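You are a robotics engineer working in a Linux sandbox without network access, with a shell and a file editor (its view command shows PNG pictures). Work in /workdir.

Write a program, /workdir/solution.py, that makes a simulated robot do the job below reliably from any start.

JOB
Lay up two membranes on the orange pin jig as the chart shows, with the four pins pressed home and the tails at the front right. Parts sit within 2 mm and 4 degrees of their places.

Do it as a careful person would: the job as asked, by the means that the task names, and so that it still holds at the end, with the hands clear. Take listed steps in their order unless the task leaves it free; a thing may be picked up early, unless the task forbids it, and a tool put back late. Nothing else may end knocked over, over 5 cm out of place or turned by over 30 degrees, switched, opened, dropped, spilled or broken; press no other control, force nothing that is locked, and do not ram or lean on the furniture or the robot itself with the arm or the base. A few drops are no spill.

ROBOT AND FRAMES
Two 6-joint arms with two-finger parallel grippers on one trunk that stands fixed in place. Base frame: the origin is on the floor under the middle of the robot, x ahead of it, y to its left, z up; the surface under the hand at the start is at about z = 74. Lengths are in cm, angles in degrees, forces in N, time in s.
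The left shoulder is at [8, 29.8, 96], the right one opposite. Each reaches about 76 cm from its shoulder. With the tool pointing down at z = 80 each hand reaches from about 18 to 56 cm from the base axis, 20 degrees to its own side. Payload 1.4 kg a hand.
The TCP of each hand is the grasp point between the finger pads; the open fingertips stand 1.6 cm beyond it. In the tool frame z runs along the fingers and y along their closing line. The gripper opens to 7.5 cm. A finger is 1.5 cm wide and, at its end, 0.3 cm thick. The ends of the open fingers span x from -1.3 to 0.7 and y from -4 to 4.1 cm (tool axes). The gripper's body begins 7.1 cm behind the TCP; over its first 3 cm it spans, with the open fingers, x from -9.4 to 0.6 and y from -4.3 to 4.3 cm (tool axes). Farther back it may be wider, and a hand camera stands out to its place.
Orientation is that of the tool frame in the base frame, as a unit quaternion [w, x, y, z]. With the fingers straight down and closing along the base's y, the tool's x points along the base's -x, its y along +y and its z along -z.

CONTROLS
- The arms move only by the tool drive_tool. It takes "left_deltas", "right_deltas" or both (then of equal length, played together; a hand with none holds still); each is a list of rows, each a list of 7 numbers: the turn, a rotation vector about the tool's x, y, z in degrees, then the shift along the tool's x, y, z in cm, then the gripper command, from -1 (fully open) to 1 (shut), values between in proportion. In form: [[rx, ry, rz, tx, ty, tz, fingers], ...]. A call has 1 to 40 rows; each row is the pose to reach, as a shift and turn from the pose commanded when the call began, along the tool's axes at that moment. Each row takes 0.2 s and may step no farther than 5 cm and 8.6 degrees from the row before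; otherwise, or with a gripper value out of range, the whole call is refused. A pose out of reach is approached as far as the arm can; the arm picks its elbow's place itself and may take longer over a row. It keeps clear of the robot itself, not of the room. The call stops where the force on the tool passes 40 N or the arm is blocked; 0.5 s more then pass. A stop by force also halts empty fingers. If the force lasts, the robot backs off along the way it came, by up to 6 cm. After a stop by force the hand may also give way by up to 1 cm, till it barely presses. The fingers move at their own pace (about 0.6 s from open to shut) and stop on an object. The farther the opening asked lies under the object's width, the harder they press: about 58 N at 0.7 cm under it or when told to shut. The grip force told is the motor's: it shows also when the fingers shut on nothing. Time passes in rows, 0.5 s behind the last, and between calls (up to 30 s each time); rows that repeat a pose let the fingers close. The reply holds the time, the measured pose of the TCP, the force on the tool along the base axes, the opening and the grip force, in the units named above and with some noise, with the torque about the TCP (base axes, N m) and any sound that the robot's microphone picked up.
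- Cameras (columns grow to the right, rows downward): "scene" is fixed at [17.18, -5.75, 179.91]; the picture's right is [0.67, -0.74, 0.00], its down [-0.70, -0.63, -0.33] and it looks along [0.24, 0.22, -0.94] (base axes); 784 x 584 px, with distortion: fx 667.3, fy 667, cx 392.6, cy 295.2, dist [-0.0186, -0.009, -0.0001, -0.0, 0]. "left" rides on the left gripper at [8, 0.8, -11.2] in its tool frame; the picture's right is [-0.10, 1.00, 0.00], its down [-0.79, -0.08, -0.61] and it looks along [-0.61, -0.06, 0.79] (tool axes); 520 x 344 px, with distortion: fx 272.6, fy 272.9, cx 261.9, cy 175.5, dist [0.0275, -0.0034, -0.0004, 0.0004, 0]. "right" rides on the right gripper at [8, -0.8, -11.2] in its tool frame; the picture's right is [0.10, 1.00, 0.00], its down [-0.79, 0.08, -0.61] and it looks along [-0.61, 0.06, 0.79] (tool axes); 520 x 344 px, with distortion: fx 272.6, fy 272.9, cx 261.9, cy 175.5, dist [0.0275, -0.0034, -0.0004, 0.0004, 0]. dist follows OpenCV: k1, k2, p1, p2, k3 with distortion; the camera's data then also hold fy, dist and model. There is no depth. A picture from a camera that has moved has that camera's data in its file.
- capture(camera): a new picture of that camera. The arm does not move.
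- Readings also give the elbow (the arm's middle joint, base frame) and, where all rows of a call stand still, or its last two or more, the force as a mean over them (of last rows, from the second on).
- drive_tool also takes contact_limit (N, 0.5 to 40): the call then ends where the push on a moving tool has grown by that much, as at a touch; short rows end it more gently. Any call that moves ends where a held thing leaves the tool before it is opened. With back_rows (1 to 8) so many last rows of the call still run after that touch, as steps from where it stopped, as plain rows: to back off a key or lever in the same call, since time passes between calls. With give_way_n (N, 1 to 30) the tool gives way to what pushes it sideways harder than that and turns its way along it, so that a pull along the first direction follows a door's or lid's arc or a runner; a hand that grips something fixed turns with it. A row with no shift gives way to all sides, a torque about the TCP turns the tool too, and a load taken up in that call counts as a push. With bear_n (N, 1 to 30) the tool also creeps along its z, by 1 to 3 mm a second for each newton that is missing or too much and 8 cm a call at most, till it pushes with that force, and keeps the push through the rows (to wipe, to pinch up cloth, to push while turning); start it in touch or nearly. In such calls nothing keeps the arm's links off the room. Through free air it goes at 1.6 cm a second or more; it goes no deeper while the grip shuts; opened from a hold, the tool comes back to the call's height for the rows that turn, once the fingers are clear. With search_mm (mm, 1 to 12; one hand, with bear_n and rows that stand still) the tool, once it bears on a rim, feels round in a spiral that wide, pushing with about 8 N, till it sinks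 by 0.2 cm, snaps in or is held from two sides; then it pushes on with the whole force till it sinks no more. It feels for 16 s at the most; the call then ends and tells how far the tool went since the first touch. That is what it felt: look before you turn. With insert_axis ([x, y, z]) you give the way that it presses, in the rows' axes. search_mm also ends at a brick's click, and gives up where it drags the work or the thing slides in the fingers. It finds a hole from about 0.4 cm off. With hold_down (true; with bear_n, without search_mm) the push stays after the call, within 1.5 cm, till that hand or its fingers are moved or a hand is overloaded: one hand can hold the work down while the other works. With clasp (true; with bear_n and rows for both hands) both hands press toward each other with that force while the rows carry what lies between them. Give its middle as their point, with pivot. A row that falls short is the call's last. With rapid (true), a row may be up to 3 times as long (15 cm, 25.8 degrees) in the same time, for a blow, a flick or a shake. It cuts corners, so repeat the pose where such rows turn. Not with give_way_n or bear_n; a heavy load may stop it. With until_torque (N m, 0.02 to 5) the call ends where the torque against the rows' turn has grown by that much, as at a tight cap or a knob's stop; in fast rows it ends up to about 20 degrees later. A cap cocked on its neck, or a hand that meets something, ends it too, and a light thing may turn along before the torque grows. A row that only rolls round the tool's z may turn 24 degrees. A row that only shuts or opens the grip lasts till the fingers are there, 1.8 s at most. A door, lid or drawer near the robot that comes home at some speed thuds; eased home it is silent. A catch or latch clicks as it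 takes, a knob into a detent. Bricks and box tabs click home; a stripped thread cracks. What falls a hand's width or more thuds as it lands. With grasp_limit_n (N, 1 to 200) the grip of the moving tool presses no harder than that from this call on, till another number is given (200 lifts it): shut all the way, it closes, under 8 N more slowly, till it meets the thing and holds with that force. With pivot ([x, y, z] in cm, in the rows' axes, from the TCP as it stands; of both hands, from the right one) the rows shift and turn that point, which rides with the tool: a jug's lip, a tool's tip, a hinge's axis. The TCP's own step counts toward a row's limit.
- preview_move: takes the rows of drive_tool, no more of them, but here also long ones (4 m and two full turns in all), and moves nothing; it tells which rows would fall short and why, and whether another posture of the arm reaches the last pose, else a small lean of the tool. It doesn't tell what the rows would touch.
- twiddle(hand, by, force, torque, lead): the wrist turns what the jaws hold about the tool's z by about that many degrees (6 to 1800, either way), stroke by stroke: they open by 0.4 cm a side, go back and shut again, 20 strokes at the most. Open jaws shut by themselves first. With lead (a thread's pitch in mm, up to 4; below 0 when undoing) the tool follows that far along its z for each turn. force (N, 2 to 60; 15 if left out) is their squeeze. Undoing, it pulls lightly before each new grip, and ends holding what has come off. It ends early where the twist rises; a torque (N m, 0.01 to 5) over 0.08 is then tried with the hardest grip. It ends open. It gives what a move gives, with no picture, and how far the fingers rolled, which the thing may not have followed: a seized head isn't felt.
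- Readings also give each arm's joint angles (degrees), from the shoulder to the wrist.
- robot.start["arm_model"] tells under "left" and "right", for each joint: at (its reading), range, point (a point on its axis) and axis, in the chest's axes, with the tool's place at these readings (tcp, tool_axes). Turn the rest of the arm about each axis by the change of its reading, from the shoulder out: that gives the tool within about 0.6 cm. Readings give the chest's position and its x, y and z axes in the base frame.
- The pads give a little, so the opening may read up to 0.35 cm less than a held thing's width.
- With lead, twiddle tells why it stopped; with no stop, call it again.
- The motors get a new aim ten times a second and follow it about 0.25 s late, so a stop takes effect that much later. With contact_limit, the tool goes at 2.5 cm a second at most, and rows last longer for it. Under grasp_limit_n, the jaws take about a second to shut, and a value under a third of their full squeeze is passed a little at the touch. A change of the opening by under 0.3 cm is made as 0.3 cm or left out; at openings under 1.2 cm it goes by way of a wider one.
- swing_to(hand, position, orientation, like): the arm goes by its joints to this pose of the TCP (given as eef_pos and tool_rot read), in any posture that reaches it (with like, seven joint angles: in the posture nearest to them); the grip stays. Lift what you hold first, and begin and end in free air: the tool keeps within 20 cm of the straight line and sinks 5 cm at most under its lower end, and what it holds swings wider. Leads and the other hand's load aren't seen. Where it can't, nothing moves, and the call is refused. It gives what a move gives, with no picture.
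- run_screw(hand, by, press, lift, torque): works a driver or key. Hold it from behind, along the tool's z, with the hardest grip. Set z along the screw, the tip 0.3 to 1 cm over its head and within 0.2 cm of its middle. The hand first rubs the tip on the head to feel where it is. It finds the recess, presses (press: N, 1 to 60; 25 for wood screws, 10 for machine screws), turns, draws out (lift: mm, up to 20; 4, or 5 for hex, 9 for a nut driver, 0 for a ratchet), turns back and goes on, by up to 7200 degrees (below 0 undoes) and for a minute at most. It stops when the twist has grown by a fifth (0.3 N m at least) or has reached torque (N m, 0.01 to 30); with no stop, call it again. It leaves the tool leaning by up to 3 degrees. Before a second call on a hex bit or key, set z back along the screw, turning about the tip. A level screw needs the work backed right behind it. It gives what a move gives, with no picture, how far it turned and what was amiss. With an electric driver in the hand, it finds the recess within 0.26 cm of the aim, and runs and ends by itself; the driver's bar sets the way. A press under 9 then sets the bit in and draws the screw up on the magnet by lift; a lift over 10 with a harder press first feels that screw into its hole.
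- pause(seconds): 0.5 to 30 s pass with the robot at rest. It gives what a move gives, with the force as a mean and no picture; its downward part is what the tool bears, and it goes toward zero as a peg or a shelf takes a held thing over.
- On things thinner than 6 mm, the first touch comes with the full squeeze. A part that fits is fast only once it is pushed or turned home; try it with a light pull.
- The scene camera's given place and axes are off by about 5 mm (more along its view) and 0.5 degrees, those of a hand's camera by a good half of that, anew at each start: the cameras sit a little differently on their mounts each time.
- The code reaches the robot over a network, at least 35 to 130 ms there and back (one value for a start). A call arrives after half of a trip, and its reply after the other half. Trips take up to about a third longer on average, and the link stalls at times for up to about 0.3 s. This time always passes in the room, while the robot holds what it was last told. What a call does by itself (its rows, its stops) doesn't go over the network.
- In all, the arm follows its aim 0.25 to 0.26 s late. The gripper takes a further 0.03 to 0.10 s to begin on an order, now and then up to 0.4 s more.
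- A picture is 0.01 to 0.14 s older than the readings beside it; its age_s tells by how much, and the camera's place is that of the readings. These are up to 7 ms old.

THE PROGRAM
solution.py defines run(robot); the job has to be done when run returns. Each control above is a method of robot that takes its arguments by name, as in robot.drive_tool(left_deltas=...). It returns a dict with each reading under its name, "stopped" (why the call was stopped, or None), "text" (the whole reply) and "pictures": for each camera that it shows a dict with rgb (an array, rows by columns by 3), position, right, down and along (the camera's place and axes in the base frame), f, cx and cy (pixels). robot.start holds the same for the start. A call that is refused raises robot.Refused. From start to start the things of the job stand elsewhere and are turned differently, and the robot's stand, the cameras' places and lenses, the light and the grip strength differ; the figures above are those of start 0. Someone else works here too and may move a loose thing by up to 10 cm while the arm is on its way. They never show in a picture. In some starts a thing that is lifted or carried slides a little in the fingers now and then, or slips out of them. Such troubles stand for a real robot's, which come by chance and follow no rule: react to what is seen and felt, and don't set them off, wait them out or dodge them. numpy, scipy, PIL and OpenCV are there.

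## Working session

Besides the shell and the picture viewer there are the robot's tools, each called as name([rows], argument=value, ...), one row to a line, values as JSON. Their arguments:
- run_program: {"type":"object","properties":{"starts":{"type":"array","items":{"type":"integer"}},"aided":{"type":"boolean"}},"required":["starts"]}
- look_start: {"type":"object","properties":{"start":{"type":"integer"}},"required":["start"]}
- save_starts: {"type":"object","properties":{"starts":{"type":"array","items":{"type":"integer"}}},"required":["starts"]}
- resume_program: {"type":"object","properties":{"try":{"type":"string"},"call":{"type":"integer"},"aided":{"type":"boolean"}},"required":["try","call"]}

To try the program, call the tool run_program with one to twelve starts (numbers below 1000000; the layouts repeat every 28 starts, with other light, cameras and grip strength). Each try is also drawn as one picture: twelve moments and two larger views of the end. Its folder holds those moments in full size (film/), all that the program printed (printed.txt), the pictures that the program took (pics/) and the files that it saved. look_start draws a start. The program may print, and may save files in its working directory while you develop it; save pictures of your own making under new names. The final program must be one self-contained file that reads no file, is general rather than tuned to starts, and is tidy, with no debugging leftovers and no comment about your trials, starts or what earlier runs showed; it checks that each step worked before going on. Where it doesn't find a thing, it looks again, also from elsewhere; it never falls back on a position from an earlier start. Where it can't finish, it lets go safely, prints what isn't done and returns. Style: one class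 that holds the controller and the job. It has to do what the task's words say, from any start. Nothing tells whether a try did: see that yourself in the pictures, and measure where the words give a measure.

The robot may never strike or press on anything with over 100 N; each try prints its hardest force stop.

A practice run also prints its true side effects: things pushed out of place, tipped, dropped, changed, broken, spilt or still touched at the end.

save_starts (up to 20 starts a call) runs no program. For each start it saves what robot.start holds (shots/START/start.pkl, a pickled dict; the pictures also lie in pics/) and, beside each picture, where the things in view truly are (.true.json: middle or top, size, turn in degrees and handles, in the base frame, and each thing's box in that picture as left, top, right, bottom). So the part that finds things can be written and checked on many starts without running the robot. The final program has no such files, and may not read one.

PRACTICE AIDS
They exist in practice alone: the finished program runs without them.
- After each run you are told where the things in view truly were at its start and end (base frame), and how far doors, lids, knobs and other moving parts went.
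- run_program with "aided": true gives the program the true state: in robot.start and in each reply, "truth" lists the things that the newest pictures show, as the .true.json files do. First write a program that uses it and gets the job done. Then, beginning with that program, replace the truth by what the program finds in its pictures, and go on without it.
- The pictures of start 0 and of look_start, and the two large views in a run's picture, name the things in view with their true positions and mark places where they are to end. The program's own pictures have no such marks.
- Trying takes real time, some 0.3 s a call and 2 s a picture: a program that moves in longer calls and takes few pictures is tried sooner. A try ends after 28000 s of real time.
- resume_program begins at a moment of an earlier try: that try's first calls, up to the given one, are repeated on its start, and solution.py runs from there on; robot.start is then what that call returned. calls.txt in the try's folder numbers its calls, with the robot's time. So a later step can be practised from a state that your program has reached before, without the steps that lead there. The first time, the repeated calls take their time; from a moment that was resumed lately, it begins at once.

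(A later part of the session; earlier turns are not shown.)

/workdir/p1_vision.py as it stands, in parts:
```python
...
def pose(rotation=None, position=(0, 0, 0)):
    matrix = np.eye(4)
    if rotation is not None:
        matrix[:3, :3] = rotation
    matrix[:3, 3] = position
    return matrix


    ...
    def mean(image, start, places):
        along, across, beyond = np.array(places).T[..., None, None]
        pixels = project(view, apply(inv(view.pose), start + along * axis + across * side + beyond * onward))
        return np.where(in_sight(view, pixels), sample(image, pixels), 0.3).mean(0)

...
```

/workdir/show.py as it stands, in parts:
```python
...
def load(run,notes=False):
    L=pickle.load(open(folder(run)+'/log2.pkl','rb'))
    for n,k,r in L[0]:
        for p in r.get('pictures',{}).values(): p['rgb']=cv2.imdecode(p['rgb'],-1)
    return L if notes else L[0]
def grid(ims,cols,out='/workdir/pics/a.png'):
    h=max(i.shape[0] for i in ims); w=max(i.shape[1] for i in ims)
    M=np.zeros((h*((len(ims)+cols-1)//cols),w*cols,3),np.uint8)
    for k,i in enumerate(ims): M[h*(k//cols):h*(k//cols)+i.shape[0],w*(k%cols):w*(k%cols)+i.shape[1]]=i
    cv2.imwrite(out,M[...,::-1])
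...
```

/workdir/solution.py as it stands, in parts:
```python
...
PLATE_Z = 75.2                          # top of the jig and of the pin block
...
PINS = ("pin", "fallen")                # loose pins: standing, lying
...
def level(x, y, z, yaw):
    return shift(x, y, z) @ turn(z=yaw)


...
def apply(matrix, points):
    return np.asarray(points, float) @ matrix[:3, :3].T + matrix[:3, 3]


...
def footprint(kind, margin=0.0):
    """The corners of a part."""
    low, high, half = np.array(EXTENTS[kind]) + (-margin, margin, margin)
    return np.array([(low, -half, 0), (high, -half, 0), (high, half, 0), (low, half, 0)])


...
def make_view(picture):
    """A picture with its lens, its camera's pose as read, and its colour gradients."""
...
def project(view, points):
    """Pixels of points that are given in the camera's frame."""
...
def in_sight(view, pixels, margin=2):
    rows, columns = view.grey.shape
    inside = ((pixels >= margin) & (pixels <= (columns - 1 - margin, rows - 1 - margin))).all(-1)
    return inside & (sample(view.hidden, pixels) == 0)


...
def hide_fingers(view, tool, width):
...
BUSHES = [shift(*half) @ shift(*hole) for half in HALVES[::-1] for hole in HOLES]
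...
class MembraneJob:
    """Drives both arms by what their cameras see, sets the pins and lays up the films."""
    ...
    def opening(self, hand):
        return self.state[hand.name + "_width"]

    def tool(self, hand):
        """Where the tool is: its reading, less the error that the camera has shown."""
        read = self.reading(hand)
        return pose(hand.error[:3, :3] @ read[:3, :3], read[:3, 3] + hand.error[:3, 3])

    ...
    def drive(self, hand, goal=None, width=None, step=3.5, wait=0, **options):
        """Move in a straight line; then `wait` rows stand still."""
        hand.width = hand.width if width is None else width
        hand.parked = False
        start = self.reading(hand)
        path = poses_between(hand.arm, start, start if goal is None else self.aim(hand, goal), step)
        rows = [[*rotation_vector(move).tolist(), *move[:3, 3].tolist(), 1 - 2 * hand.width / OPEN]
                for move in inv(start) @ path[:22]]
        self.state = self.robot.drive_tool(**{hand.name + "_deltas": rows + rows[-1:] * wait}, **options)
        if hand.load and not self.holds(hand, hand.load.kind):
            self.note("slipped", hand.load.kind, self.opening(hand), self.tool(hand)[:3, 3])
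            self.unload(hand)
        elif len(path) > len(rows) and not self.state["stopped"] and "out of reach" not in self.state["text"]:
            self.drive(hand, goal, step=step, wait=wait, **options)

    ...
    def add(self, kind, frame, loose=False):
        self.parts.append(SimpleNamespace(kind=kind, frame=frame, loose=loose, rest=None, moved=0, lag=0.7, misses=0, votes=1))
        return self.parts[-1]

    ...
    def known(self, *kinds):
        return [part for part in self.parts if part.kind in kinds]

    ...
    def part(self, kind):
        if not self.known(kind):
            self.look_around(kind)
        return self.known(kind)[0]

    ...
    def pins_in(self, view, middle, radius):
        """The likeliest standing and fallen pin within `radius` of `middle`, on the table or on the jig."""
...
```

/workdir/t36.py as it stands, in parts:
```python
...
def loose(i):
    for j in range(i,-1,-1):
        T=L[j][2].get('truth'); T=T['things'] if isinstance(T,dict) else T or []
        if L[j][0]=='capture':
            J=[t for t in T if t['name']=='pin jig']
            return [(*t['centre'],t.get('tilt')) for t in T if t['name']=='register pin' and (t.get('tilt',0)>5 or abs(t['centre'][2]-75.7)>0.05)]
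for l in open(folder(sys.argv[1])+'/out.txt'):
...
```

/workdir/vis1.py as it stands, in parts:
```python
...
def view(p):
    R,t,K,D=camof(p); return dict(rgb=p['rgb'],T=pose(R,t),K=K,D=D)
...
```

View /workdir/runs/042_start25/film.png

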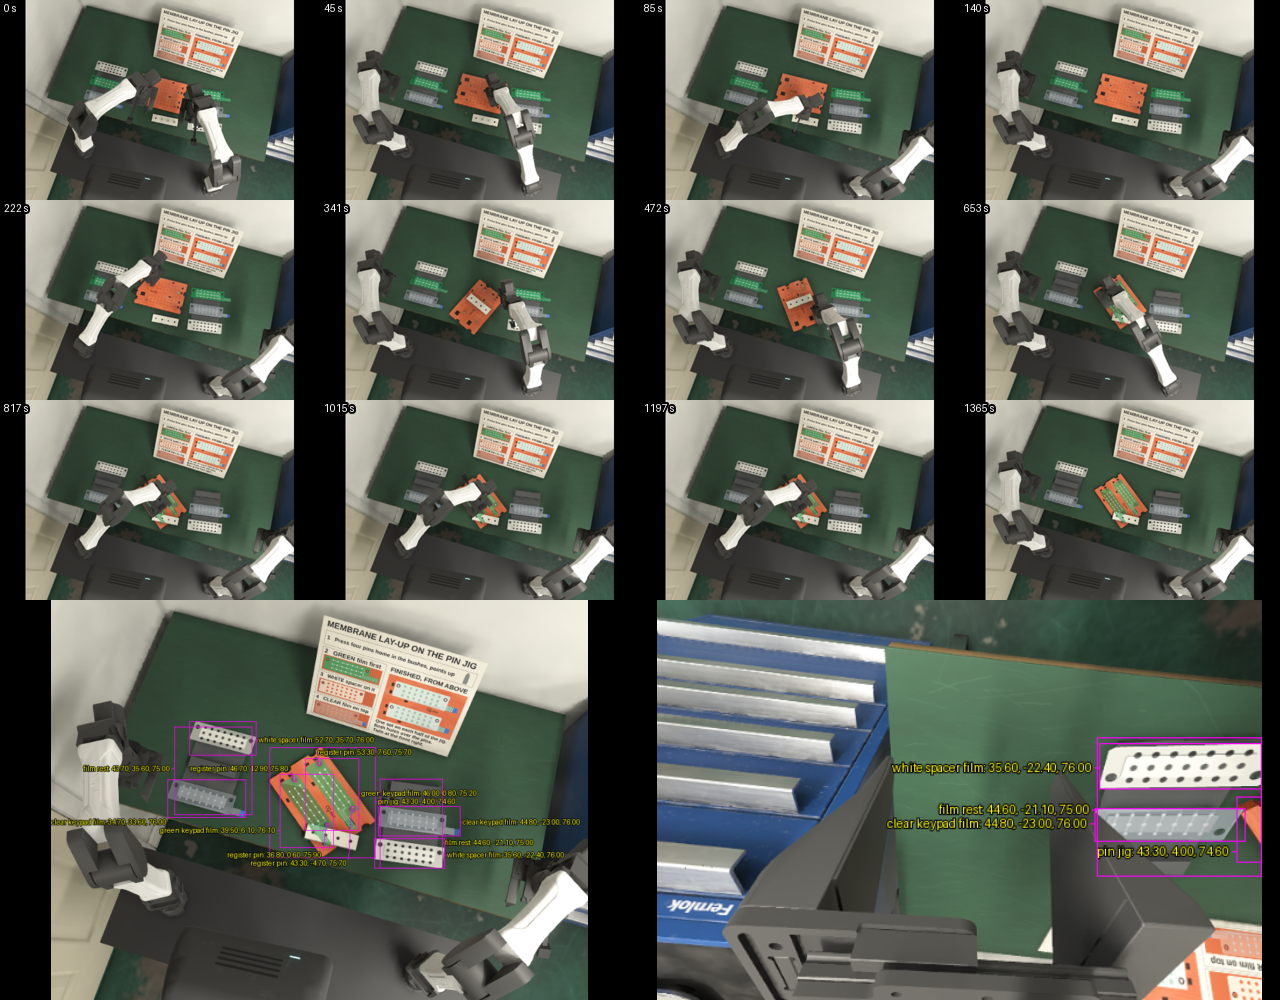

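```bash
cd /workdir && cat mock.py | head -50; grep -E "haul|stroke|pull|block plan|failed" runs/042_start2/out.txt | cut -c1-100 | paste - - - | cut -c1-200 | head -30
```

```text
from solution import *
from show import load
def mock(run,call):
    """the job's state at the last note before this call"""
    L,N=load(run,True)
    job=MembraneJob(SimpleNamespace(start=L[0][2])); job.note=lambda *a:None
    n=[n for n in N if n[0]<=call][-1]
    job.state=[x[2] for x in L[:call+1] if 'left_eef_pos' in x[2]][-1]
    for h,(e,ld),m in zip(job.hands,n[2],n[5]):
        h.error=e; h.mount=m; h.gauged=True
    for k,f in n[3]: job.add(k,f)
    job.laid=[x if isinstance(x,int) else len(x) for x in n[4]]
    for f in job.known(*LAYERS):
        r=job.rest_near(f)
        if r is not None:
            p=inv(r.frame)@f.frame; f.rib=level(0,9*round(p[1,3]/9),0,0); f.rest=r; f.frame=r.frame@f.rib
    jig=job.part('jig'); job.wall=apply(jig.frame,footprint('jig'))[:,0].max()+2
    job.front=min(apply(p.frame,footprint(p.kind))[:,0].min() for p in job.known('block','rest'))
    return job,L,N
292 block plan left [-0.75  0.    0.71] 2.9774841051621417	312 haul [-11.41   0.07] 170	312 stroke jig left [ 11.27 -10.13   0.69] [-10.84   2.4 ] 2.4
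321 pull [-3.83 -0.49  0.  ] 16.2	321 haul [-6.95  0.44] 154	321 stroke jig left [ 10.99 -10.41   0.85] [-11.07  -0.74] 1.0
331 pull [-3.08 -1.75  0.  ] 15.0	331 haul [-3.69  1.73] 139	331 stroke jig right [-14.9    0.8    0.69] [-2.12  5.73] 3.3
344 pull [-1.79  2.53  0.  ] 3.0	344 haul [-2.9  -2.12] 136	344 stroke jig left [ 10.7 -10.7   0.9] [-10.34  -4.03] 2.2
355 pull [-2.41 -2.84  0.  ] 16.2	355 haul [1.11 1.6 ] 121	355 stroke jig right [-10.13  11.27   0.69] [8.93 6.59] 3.1
366 pull [1.4  3.21 0.  ] 14.1	366 haul [-1.85 -2.48] 106	366 stroke jig left [ 10.7 -10.7   0.9] [-6.93 -8.67] 1.1
377 pull [-0.84 -3.9   0.  ] 16.2	377 haul [0.44 2.93] 91	377 stroke jig right [-10.13  11.27   0.69] [ 4.45 10.17] 4.5
392 pull [-0.08  2.91  0.  ] 11.5	392 haul [-0.29 -1.89] 79	392 stroke jig right [ 10.99 -10.41   0.85] [ -2.2  -10.88] 1.1
396 haul [0.69 0.8 ] 79	396 stroke jig right [-9.9  10.7   0.69] [1.52 7.96] 4.1	400 haul [-0.36 -1.57] 79
400 stroke jig right [ 10.99 -10.41   0.85] [ -2.21 -10.88] 1.1	402 haul [0.7  0.77] 79	402 stroke jig right [-9.9  10.7   0.69] [1.51 7.96] 4.1
405 haul [-0.28 -1.63] 79	405 stroke jig right [ 10.99 -10.41   0.85] [ -2.19 -10.88] 1.1	407 haul [0.72 0.77] 79
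407 stroke jig right [14.9  6.5  0.9] [ 7.96 -1.52] 0.9	417 pull [3.09 0.89 0.  ] 10.5	417 haul [-3.3  -0.25] 69
417 stroke jig left [-14.33  -7.07   0.69] [-11.1    0.25] 3.1	428 pull [-4.12 -2.15  0.  ] 14.5	428 haul [1.39 0.8 ] 53
428 stroke jig right [15.31  6.5   0.85] [10.73  2.83] 2.1	439 pull [4.26 3.78 0.  ] 16.3	439 haul [-3.86 -2.45] 38
439 stroke jig left [-14.9  -6.5   0.9] [-6.96 -4.15] 1.3	453 pull [-1.68 -3.16  0.  ] 11.4	453 haul [-0.26  0.53] 27
453 stroke jig right [15.19  6.21  0.85] [6.09 5.35] 2.1	464 pull [1.2  3.25 0.  ] 10.6	464 haul [-3.29 -2.83] 16
464 stroke jig left [-14.9  -6.5   0.9] [-4.94 -6.42] 2.0	476 pull [-0.37 -3.44  0.  ] 9.7	476 haul [-1.07  1.36] 7
476 stroke jig right [14.9   5.7   0.69] [1.77 3.72] 4.4	487 pull [0.25 0.88 0.  ] 2.9	487 haul [-2.83 -0.54] 4
487 stroke jig left [-0.57 10.13  0.69] [-4.19  0.26] 3.3	499 pull [-1.61  0.12  0.  ] 0.4	499 haul [-0.72  0.06] 2
499 haul [7.27 0.06] 2	499 stroke jig left [ -0.  -10.7   0.9] [ 8.2  -0.28] 0.0	514 pull [5.41 0.53 0.  ] 1.5
514 haul [1.98 0.64] 2	514 stroke jig left [ 10.41 -10.99   0.85] [ 4.2  -0.18] 1.6	524 pull [1.26 0.24 0.  ] 4.2
524 haul [0.14 0.58] -3	524 block plan left [ 0.41 -0.    0.85] 2.0002254070913814	
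```

```bash
cd /workdir && grep -E "pin plan|empty|examine|stray|pressed|slipped|measure pin" runs/042_start2/out.txt | cut -c1-130; echo; grep -E "pin plan|empty|examine|stray|pressed|slipped|measure pin" runs/042_start25/out.txt | cut -c1-130
```

```text
16 pin plan 0 block right 10 5.1 1.0
25 empty 0.0
27 pin plan 0 block right 10 1.7 0.3
58 pressed True [-0.01  0.03 -1.12]
60 pin plan 1 block left 10 -1.7 0.5
82 pressed True [-0.02  0.   -1.04]
84 pin plan 2 block right 28 -5.1 2.7
108 pressed True [ 0.02 -0.05 -1.05]
114 stray [46.39 -7.03 75.2 ] 0.40
119 examine pin [0.08 0.07] [ 50.22 -11.29  75.2 ] -0
122 stray [36.35 -9.14 74.  ] 0.35
124 stray [ 67.32 -10.88  74.  ] 0.34
127 stray [ 53.24 -11.58  75.2 ] 0.42
131 examine pin [-0.02 -0.02] [ 51.92 -11.38  75.2 ] -0
133 stray [ 63.04 -10.23  75.2 ] 0.54
137 examine fallen [-0.15 -0.1 ] [60.34 -8.78 75.2 ] 30
139 stray [ 47.7  -12.66  75.2 ] 0.26
142 stray [46.19  6.17 75.2 ] 0.51
146 examine pin [-0.14 -0.32] [47.94 11.53 75.2 ] 0
148 stray [67.17  1.32 74.  ] 0.35
150 stray [66.74  5.27 74.  ] 0.55
157 examine fallen [-0.06  0.12] [67.1  3.5 74. ] -177
160 stray [ 27.24 -16.93  74.  ] 0.29
162 stray [ 53.3  -11.88  75.2 ] 0.21
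164 stray [ 66.72 -12.44  74.  ] 0.12
167 stray [52.74 44.22 74.  ] 0.01
169 stray [58.64 23.12 74.  ] 0.52
174 examine pin [-0.21 -0.25] [58.34 24.25 74.  ] -0
177 stray [66.84 19.22 74.  ] 0.43
184 examine pin [ 0.13 -0.06] [66.74 20.5  74.  ] 0
184 pin plan 3 block left 20 -1.7 1.0
192 empty 0.0
194 pin plan 3 block left 20 -5.1 1.0
203 empty 0.0
205 pin plan 3 block left 20 1.7 1.1
216 empty 0.0
218 pin plan 3 block left 20 5.1 1.1
227 empty 0.0
232 stray [46.33 -8.46 75.2 ] 0.37
234 stray [36.18 -9.22 74.  ] 0.44
241 examine pin [0.48 0.06] [36.78 -9.65 74.  ] 0
241 pin plan 3 pin left 20 0 1.0
245 measure pin 0.52 [ 37.43 -10.02  74.  ] 0
247 measure pin 0.58 [37.41 -9.85 74.  ] 0
249 measure pin 0.49 [37.4  -9.94 74.  ] 0
290 pressed True [ 0.11  0.2  -1.01]

9 pin plan 0 block right 10 5.1 0.5
34 pressed True [ 0.02 -0.05 -1.13]
36 pin plan 1 block left 10 -5.1 0.6
46 empty 0.0
48 pin plan 1 block left 10 -1.7 0.1
77 pressed True [-0.04 -0.03 -1.07]
79 pin plan 2 block right 20 1.7 1.5
101 pressed True [-0.   -0.02 -1.02]
107 stray [33.2  10.47 74.  ] 0.46
112 examine pin [ 0.22 -0.06] [33.11 10.26 74.  ] -0
114 stray [33.24 10.39 74.  ] 0.61
119 examine pin [ 0.04 -0.19] [37.68  5.72 75.2 ] -0
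121 stray [43.44 -4.93 75.2 ] 0.14
124 stray [44.35 -6.3  75.2 ] 0.34
126 stray [42.91 -7.05 75.2 ] 0.21
128 stray [43.39 -6.71 75.2 ] 0.21
131 stray [33.25 10.13 74.  ] 0.44
136 examine pin [0.46 0.07] [33.1 10.3 74. ] 0
136 pin plan 3 pin left 10 0 -0.5
138 measure pin 0.47 [33.14 10.26 74.  ] 0
140 measure pin 0.48 [33.18 10.24 74.  ] 0
142 measure pin 0.41 [33.18 10.2  74.  ] 0
165 pressed True [ 0.03  0.07 -1.  ]
```

```bash
cd /workdir && python3 show.py 42_2 3 1.0 114 122 241 42_25:107 42_25:110 42_25:112 42_25:117 42_25:119 42_25:136
```

```text
(no output)
```

View /workdir/pics/a.png

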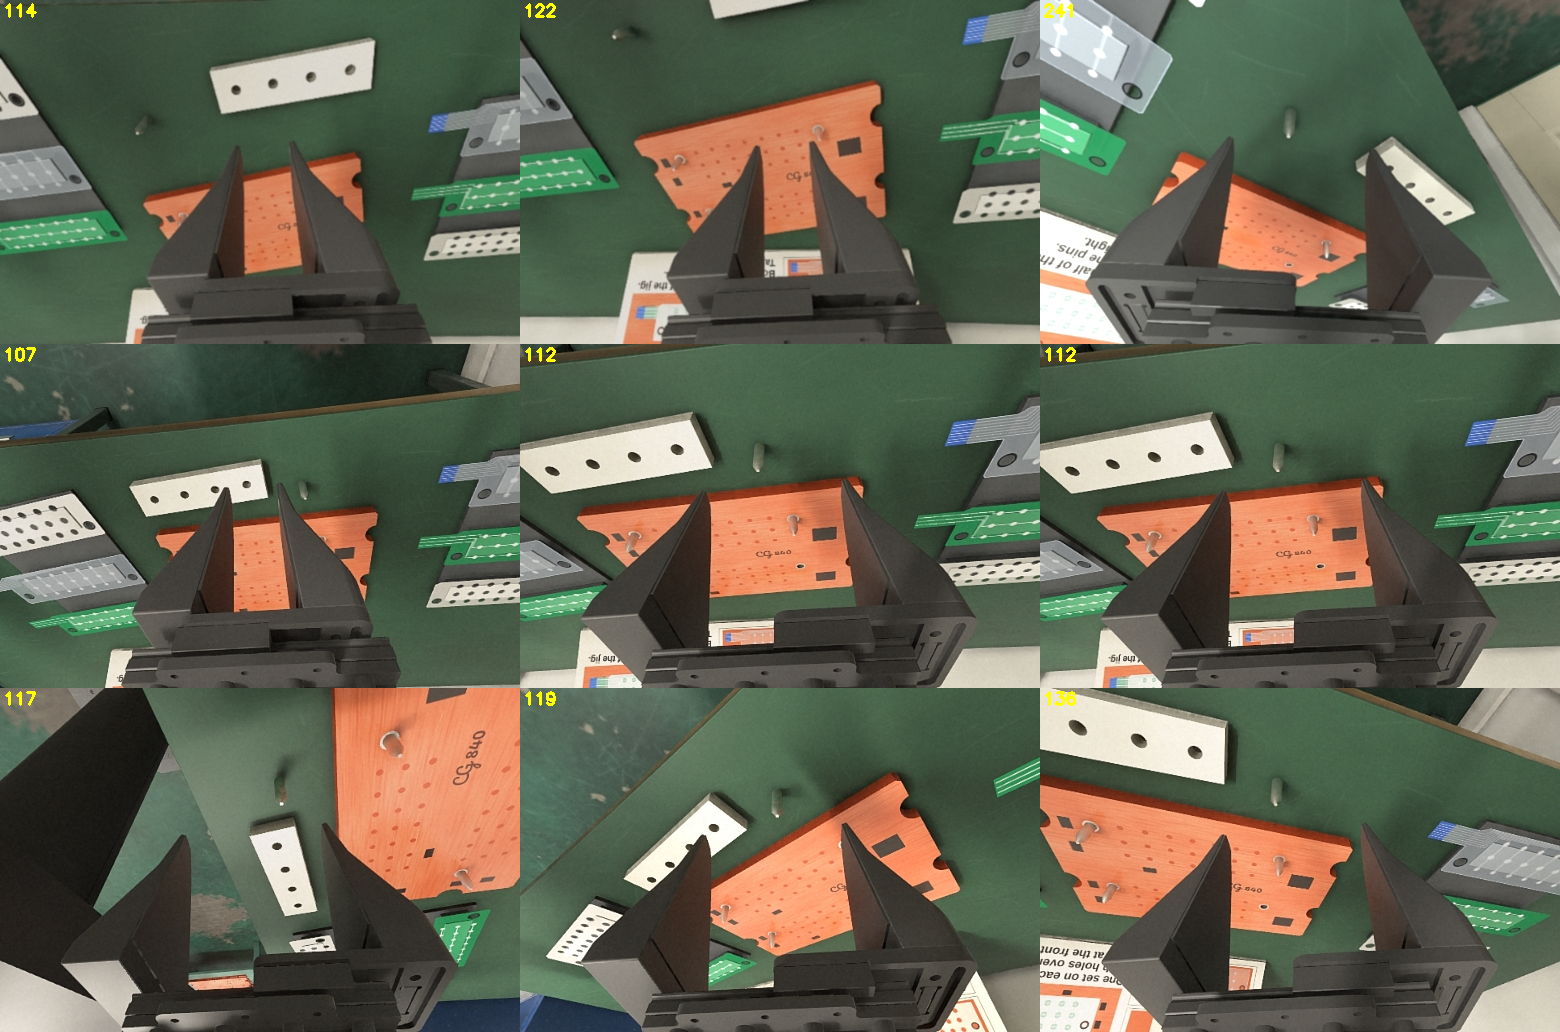

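```bash
cd /workdir && ls runs/*/log2.pkl | wc -l; df -h . | tail -1; nproc; cat > t38.py <<'EOF'
"""collect pictures with a pin standing on the table (by truth), with the job's state"""
from solution import *
from show import load
from mock import mock
import sys,glob,pickle
def things(r):
    T=r.get('truth'); return T['things'] if isinstance(T,dict) else T or []
data=[]
for f in sorted(glob.glob('/workdir/runs/0[34]*_start*/log2.pkl')):
    run,start=f.split('/')[-2].split('_start'); 
    if int(run)<36 and start not in('2','25'): continue
    try: L,N=load('%d_%s'%(int(run),start),True)
    except Exception as e: continue
    cnt=0
    for j,m in enumerate(N):
        if m[1] not in('stray','examine','measure pin'): continue
        caps=[i for i in range(m[0]+1) if L[i][0]=='capture'][-(2 if m[1]=='examine' else 1):]
        for i in caps:
            r=L[i][2]; h=list(r['pictures'])[0]
            if h=='scene': continue
            n=[x for x in N if x[0]==i]
            if not n: continue
            n=n[-1] if n[-1][1]!='measure' else N[N.index(n[-1])+1] if False else n[-1]
            k=[q for q,x in enumerate(N) if x is n][0]
            if n[1]=='measure': n=N[k+1] if N[k+1][1]!='measure' else N[k+1]
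            T=things(r); pins=[t for t in T if t['name']=='register pin' and abs(t['centre'][2]-75.5)<0.06 and t['tilt']<5]
            jig=[t for t in T if t['name']=='pin jig']
            st=[x[2] for x in L[:i] if x[0]=='drive_tool'][-1]; hi=h=='right'
            data.append(dict(tag='%s_%s:%d'%(run,start,i),what=m[1],pic=r['pictures'][h],state={k:v for k,v in st.items() if k.startswith(h)},h=h,err=n[2][hi][0],mount=n[5][hi],parts=n[3],pins=[p['centre'] for p in pins],jig=jig and (jig[0]['centre'],jig[0]['yaw']),allpins=[(t['centre'],t['tilt']) for t in T if t['name']=='register pin']))
            cnt+=bool(pins)
    if cnt: print(run,start,cnt)
pickle.dump(data,open('/workdir/stand.pkl','wb')); print(len(data))
EOF
python3 t38.py
```

```text
110
/dev/vda        252G   11G   71G  13% /
2
030 2 5
031 2 7
037 13 5
037 2 81
038 2 19
038 25 40
039 2 37
042 2 36
042 25 16
893
```

```bash
cd /workdir && cat > t39.py <<'EOF'
from solution import *
import solution,pickle,sys
from show import load
data=pickle.load(open('stand.pkl','rb'))
L=load('42_2'); job=MembraneJob(SimpleNamespace(start=L[0][2])); job.note=lambda *a:None
def setup(d):
    job.parts=[]; job.sockets=[]
    for k,f in d['parts']:
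        if k not in PINS: job.add(k,f)
    hand=job.hands[d['h']=='right']; hand.error=d['err']; job.state=d['state']
    v=make_view(d['pic']); v.tool=d['mount']; v.pose=job.tool(hand)@inv(v.tool); hide_fingers(v,v.tool,job.opening(hand))
    jig=job.part('jig').frame; T=level(*d['jig'][0][:2],PLATE_Z,d['jig'][1]); M=jig@inv(T)
    job.pins=[i for i,b in enumerate(BUSHES) if any(norm(apply(M,c)[:2]-(jig@b)[:2,3])<0.9 for c,t in d['allpins'])]
    job.wall=apply(jig,footprint('jig'))[:,0].max()+2
    job.front=min(apply(p.frame,footprint(p.kind))[:,0].min() for p in job.known('block','rest'))
    return v,M
def evaluate(wide=False):
    rows=[]
    for d in data:
        if not d['pins'] or not d['jig']: continue
        v,M=setup(d); p=apply(M,d['pins'][0]); px=project(v,apply(inv(v.pose),[p,p+(0,0,1.5),p-(0,0,1.5)]))
        if not in_sight(v,px,8).all(): continue
        r=job.pins_in(v,p[:2],(2,2)); s,f=r['pin']; row=[d['tag'],d['what'],s,f[:2,3]-p[:2],r['fallen'][0]]
        rows.append(row)
    return rows
if __name__=='__main__':
    rows=evaluate()
    for r in rows[::3]: print(r[0],r[1],'%.2f'%r[2],r[3],'%.2f'%r[4])
    print(len(rows),np.percentile([r[2] for r in rows],[10,25,50,75]))
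EOF
python3 t39.py
```

```text
030_2:113 stray 0.33 [ 0.1  -0.03] 0.29
030_2:119 measure pin 0.60 [0.19 0.01] 0.61
031_2:117 measure pin 0.35 [ 0.14 -0.13] 0.27
031_2:123 measure pin 0.58 [ 0.14 -0.09] 0.56
037_13:551 examine 0.87 [-0.08  0.2 ] 0.71
037_13:558 measure pin 0.98 [-0.04  0.05] 0.88
037_2:109 examine 0.54 [ 0.07 -0.06] 0.39
037_2:177 examine 0.54 [ 0.01 -0.07] 0.44
037_2:568 measure pin 0.19 [ 0.03 -0.15] 0.19
037_2:600 stray 0.43 [0.07 0.11] 0.30
037_2:659 examine 0.65 [0.03 0.05] 0.66
037_2:722 stray 0.45 [0.01 0.15] 0.28
037_2:733 measure pin 0.52 [-0.02  0.16] 0.53
037_2:739 measure pin 0.44 [-0.01  0.46] 0.40
038_2:47 examine 0.46 [-0.17  0.31] 0.46
038_2:144 examine 0.37 [-0.8  -1.26] 0.22
038_2:191 examine 0.53 [ 0.19 -0.79] 0.44
038_2:357 stray 0.44 [-0.24 -1.45] 0.38
038_2:370 measure pin 0.58 [0.03 0.11] 0.54
038_25:102 examine 0.52 [ 0.04 -0.03] 0.46
038_25:486 examine 0.42 [ 0.14 -0.16] 0.33
038_25:493 measure pin 0.49 [ 0.06 -0.11] 0.44
039_2:77 examine 0.46 [ 0.11 -0.05] 0.52
039_2:229 examine 0.40 [ 0.07 -1.15] 0.22
039_2:235 stray 0.42 [ 0.05 -0.06] 0.27
039_2:263 examine 0.44 [ 0.16 -0.  ] 0.44
039_2:331 examine 0.40 [0.01 0.15] 0.39
039_2:341 measure pin 0.59 [-0.06  0.37] 0.53
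039_2:347 measure pin 0.47 [-0.01  0.27] 0.48
042_2:122 stray 0.35 [ 0.06 -0.1 ] 0.21
042_2:160 stray 0.52 [ 0.05 -0.02] 0.53
042_2:238 examine 0.43 [0.01 0.05] 0.38
042_2:247 measure pin 0.58 [-0.01  0.16] 0.55
042_25:109 examine 0.34 [ 0.14 -0.16] 0.27
042_25:117 examine 0.29 [0.11 0.05] 0.26
042_25:131 stray 0.44 [ 0.2  -0.17] 0.41
042_25:138 measure pin 0.47 [ 0.   -0.01] 0.34
111 [0.34 0.42 0.48 0.55]
```

```bash
cd /workdir && cat > t40.py <<'EOF'
from t39 import *
import solution
def make(dark,scale):
    def unlike_ground(view):
        red, green, blue = np.moveaxis(np.log(cv2.GaussianBlur(view.rgb, (0, 0), 0.5) + 10), 2, 0)
        def rise(values, ground, usual):
            weight = np.float32(ground & (view.hidden == 0))
            total, count = (cv2.GaussianBlur(image, (0, 0), 16) for image in (weight * (values - usual), weight))
            return values - usual - total / (count + 0.001)
        jig, table = red - green > 0.4, red - green < -0.1
        unlike_table = np.maximum(rise(red, table, 4.0) / 0.7, rise(red - green, table, -0.4) / scale)
        if dark: unlike_table=np.maximum(unlike_table,np.minimum(0.8,(-rise(green,table,4.3)-0.1)/dark))
        unlike_jig = np.minimum(rise(blue - red, jig, -1.1) / 0.23, 2.5 + 5 * rise(green, jig, 4.0))
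        unlike = np.clip(np.minimum(unlike_jig, unlike_table), 0, 1)
        return cv2.morphologyEx(unlike, cv2.MORPH_OPEN, cv2.getStructuringElement(cv2.MORPH_ELLIPSE, (5, 5)))
    return unlike_ground
if __name__=='__main__':
  for dark,scale in ((0,0.3),(0.3,0.3),(0,0.2),(0.3,0.2)):
    solution.unlike_ground=make(dark,scale); rows=evaluate()
    e=np.array([norm(r[3]) for r in rows])
    print(dark,scale,np.percentile([r[2] for r in rows],[10,25,50,75]),'margin',np.percentile([r[2]-r[4] for r in rows],[10,50]),'err',np.percentile(e,[50,75,90]))
  ims=[]
  for tag in ('042_2:122','042_25:109','042_25:117','042_25:119','042_2:114','031_2:117'):
    d=[d for d in data if d['tag']==tag][0]; v,M=setup(d); p=apply(M,d['pins'][0]); x,y=project(v,apply(inv(v.pose),p)).astype(int); x=max(x,30); y=max(y,30)
    for im in (v.rgb,make(0,0.3)(v)[...,None]*[255,255,255],make(0.3,0.2)(v)[...,None]*[255,255,255]): ims.append(cv2.resize(np.uint8(im[y-30:y+30,x-30:x+30]),None,fx=3,fy=3))
  from show import grid; grid(ims,9)
EOF
python3 t40.py
```

```text
0 0.3 [0.34 0.42 0.48 0.55] margin [-0.02  0.05] err [0.15 0.27 0.91]
0.3 0.3 [0.29 0.35 0.41 0.47] margin [-0.1  -0.03] err [0.21 0.41 1.05]
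0 0.2 [0.49 0.58 0.67 0.75] margin [-0.01  0.08] err [0.15 0.27 0.91]
0.3 0.2 [0.42 0.51 0.58 0.64] margin [-0.12  0.  ] err [0.19 0.31 0.91]
```

View /workdir/pics/a.png

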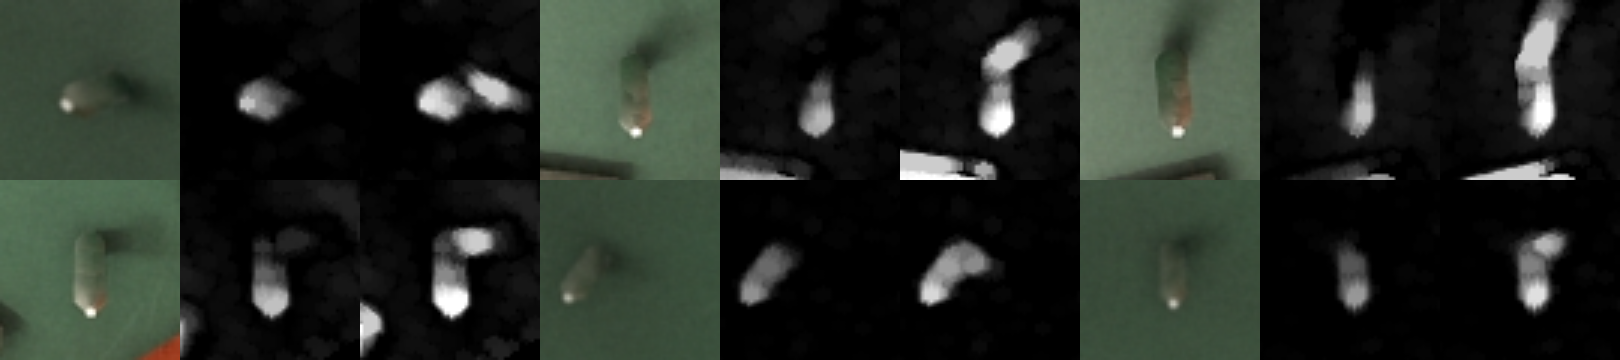

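```bash
cd /workdir && cat > t41.py <<'EOF'
from t40 import *
import time
for scale in (0.3,0.2,0.15):
    solution.unlike_ground=make(0,scale); top=[];false=[];fall=[]
    for d in [d for d in data if d['what']=='stray' and d['jig']][::2]:
        v,M=setup(d); jig=job.part('jig').frame
        loose=[apply(M,c) for c,t in d['allpins'] if not(abs(c[2]-75.7)<0.15 and t<10)]
        vis=[p for p in loose if in_sight(v,project(v,apply(inv(v.pose),[p])),8).all()]
        tool=v.pose@v.tool
        s,f=max(job.pins_in(v,tool[:2,3]+(5,0),(18,18)).values(),key=lambda x:x[0])
        hit=any(norm(p[:2]-f[:2,3])<2.2 for p in loose)
        if vis: top.append(hit*s)
        if not hit: false.append(s)
    for d in [d for d in data if d['what']=='examine' and d['jig']][::2]:
        v,M=setup(d)
        for c,t in d['allpins']:
            p=apply(M,c)
            if t>80 and c[2]<74.6 and in_sight(v,project(v,apply(inv(v.pose),[p])),8).all():
                s,f=job.pins_in(v,p[:2],(2,2))['fallen']; fall.append((s,norm(p[:2]-f[:2,3])))
    print(scale,'top',len(top),np.mean(np.array(top)>0),np.percentile([t for t in top if t],[10,50]),'false',len(false),np.percentile(false,[50,75,90,100]),'fallen',len(fall),np.percentile(fall,[10,50,90],axis=0).T.ravel())
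EOF
python3 t41.py
```

```text
0.3 top 26 0.4230769230769231 [0.39 0.56] false 34 [0.34 0.5  0.55 0.64] fallen 33 [0.62 0.87 0.93 0.07 0.15 1.02]
0.2 top 26 0.5384615384615384 [0.49 0.61] false 31 [0.33 0.54 0.58 0.65] fallen 33 [0.67 0.88 0.97 0.05 0.15 0.91]
0.15 top 26 0.5769230769230769 [0.61 0.65] false 30 [0.33 0.55 0.59 0.67] fallen 33 [0.68 0.86 0.97 0.05 0.11 0.88]
```

```bash
cd /workdir && cat > t42.py <<'EOF'
from t40 import *
from show import grid
solution.unlike_ground=make(0,0.17); ims=[]
for d in [d for d in data if d['what']=='stray' and d['jig']]:
    v,M=setup(d); jig=job.part('jig').frame
    loose=[apply(M,c) for c,t in d['allpins'] if not(abs(c[2]-75.7)<0.15 and t<10)]
    tool=v.pose@v.tool; r=job.pins_in(v,tool[:2,3]+(5,0),(18,18)); k=max(r,key=lambda k:r[k][0]); s,f=r[k]
    if s>0.42 and not any(norm(p[:2]-f[:2,3])<2.2 for p in loose):
        x,y=project(v,apply(inv(v.pose),f[:3,3]+(0,0,1.5 if k=='pin' else .4))).astype(int); x=np.clip(x,30,489); y=np.clip(y,30,313)
        print(d['tag'],k,'%.2f'%s,(inv(jig)@f)[:3,3])
        for im in (v.rgb*(1-0.3*(v.hidden[...,None]>0)),solution.unlike_ground(v)[...,None]*[255,255,255]): ims.append(cv2.resize(np.uint8(im[y-30:y+30,x-30:x+30]),None,fx=2,fy=2))
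grid(ims[:72],12)
EOF
python3 t42.py
```

```text
030_2:113 fallen 0.59 [15.22 18.15 -1.2 ]
036_4:95 pin 0.57 [  0.41 -21.09  -1.2 ]
036_4:271 pin 0.54 [  1.47 -21.23  -1.2 ]
036_4:286 pin 0.58 [ 21.67 -21.07  -1.2 ]
036_4:313 pin 0.54 [ 18.38 -12.31  -1.2 ]
036_4:322 fallen 0.56 [35.03 -2.85 -1.2 ]
036_9:431 fallen 0.44 [-21.39  15.35  -1.2 ]
036_9:457 fallen 0.56 [-25.4   16.14  -1.2 ]
036_9:466 fallen 0.48 [-25.09  16.02  -1.2 ]
036_9:476 fallen 0.57 [ 29.54 -22.73  -1.2 ]
036_9:484 pin 0.51 [ 30.01 -19.79  -1.2 ]
036_9:496 fallen 0.55 [-25.6   17.62  -1.2 ]
036_9:505 fallen 0.47 [-25.56  16.85  -1.2 ]
037_2:597 fallen 0.61 [ 22.34 -11.62  -1.2 ]
037_2:711 pin 0.65 [-8.67 18.65 -1.2 ]
037_2:851 fallen 0.69 [ 20.68 -11.33  -1.2 ]
037_2:854 fallen 0.59 [-11.34   7.62   0.  ]
037_2:876 fallen 0.50 [6.05 6.58 0.  ]
037_2:883 fallen 0.53 [ 20.12 -10.21  -1.2 ]
037_2:891 fallen 0.54 [ -2.18 -12.58  -1.2 ]
039_2:326 pin 0.62 [-9.05 19.22 -1.2 ]
039_2:428 fallen 0.65 [ 20.75 -11.28  -1.2 ]
039_2:436 fallen 0.55 [-11.28   7.49  -0.  ]
042_2:124 fallen 0.66 [ 22.11 -11.72  -1.2 ]
042_2:133 fallen 0.52 [-12.75  -7.26  -0.  ]
042_2:142 fallen 0.50 [ 5.97  7.26 -0.  ]
042_2:169 fallen 0.57 [ 19.93 -11.15  -1.2 ]
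```

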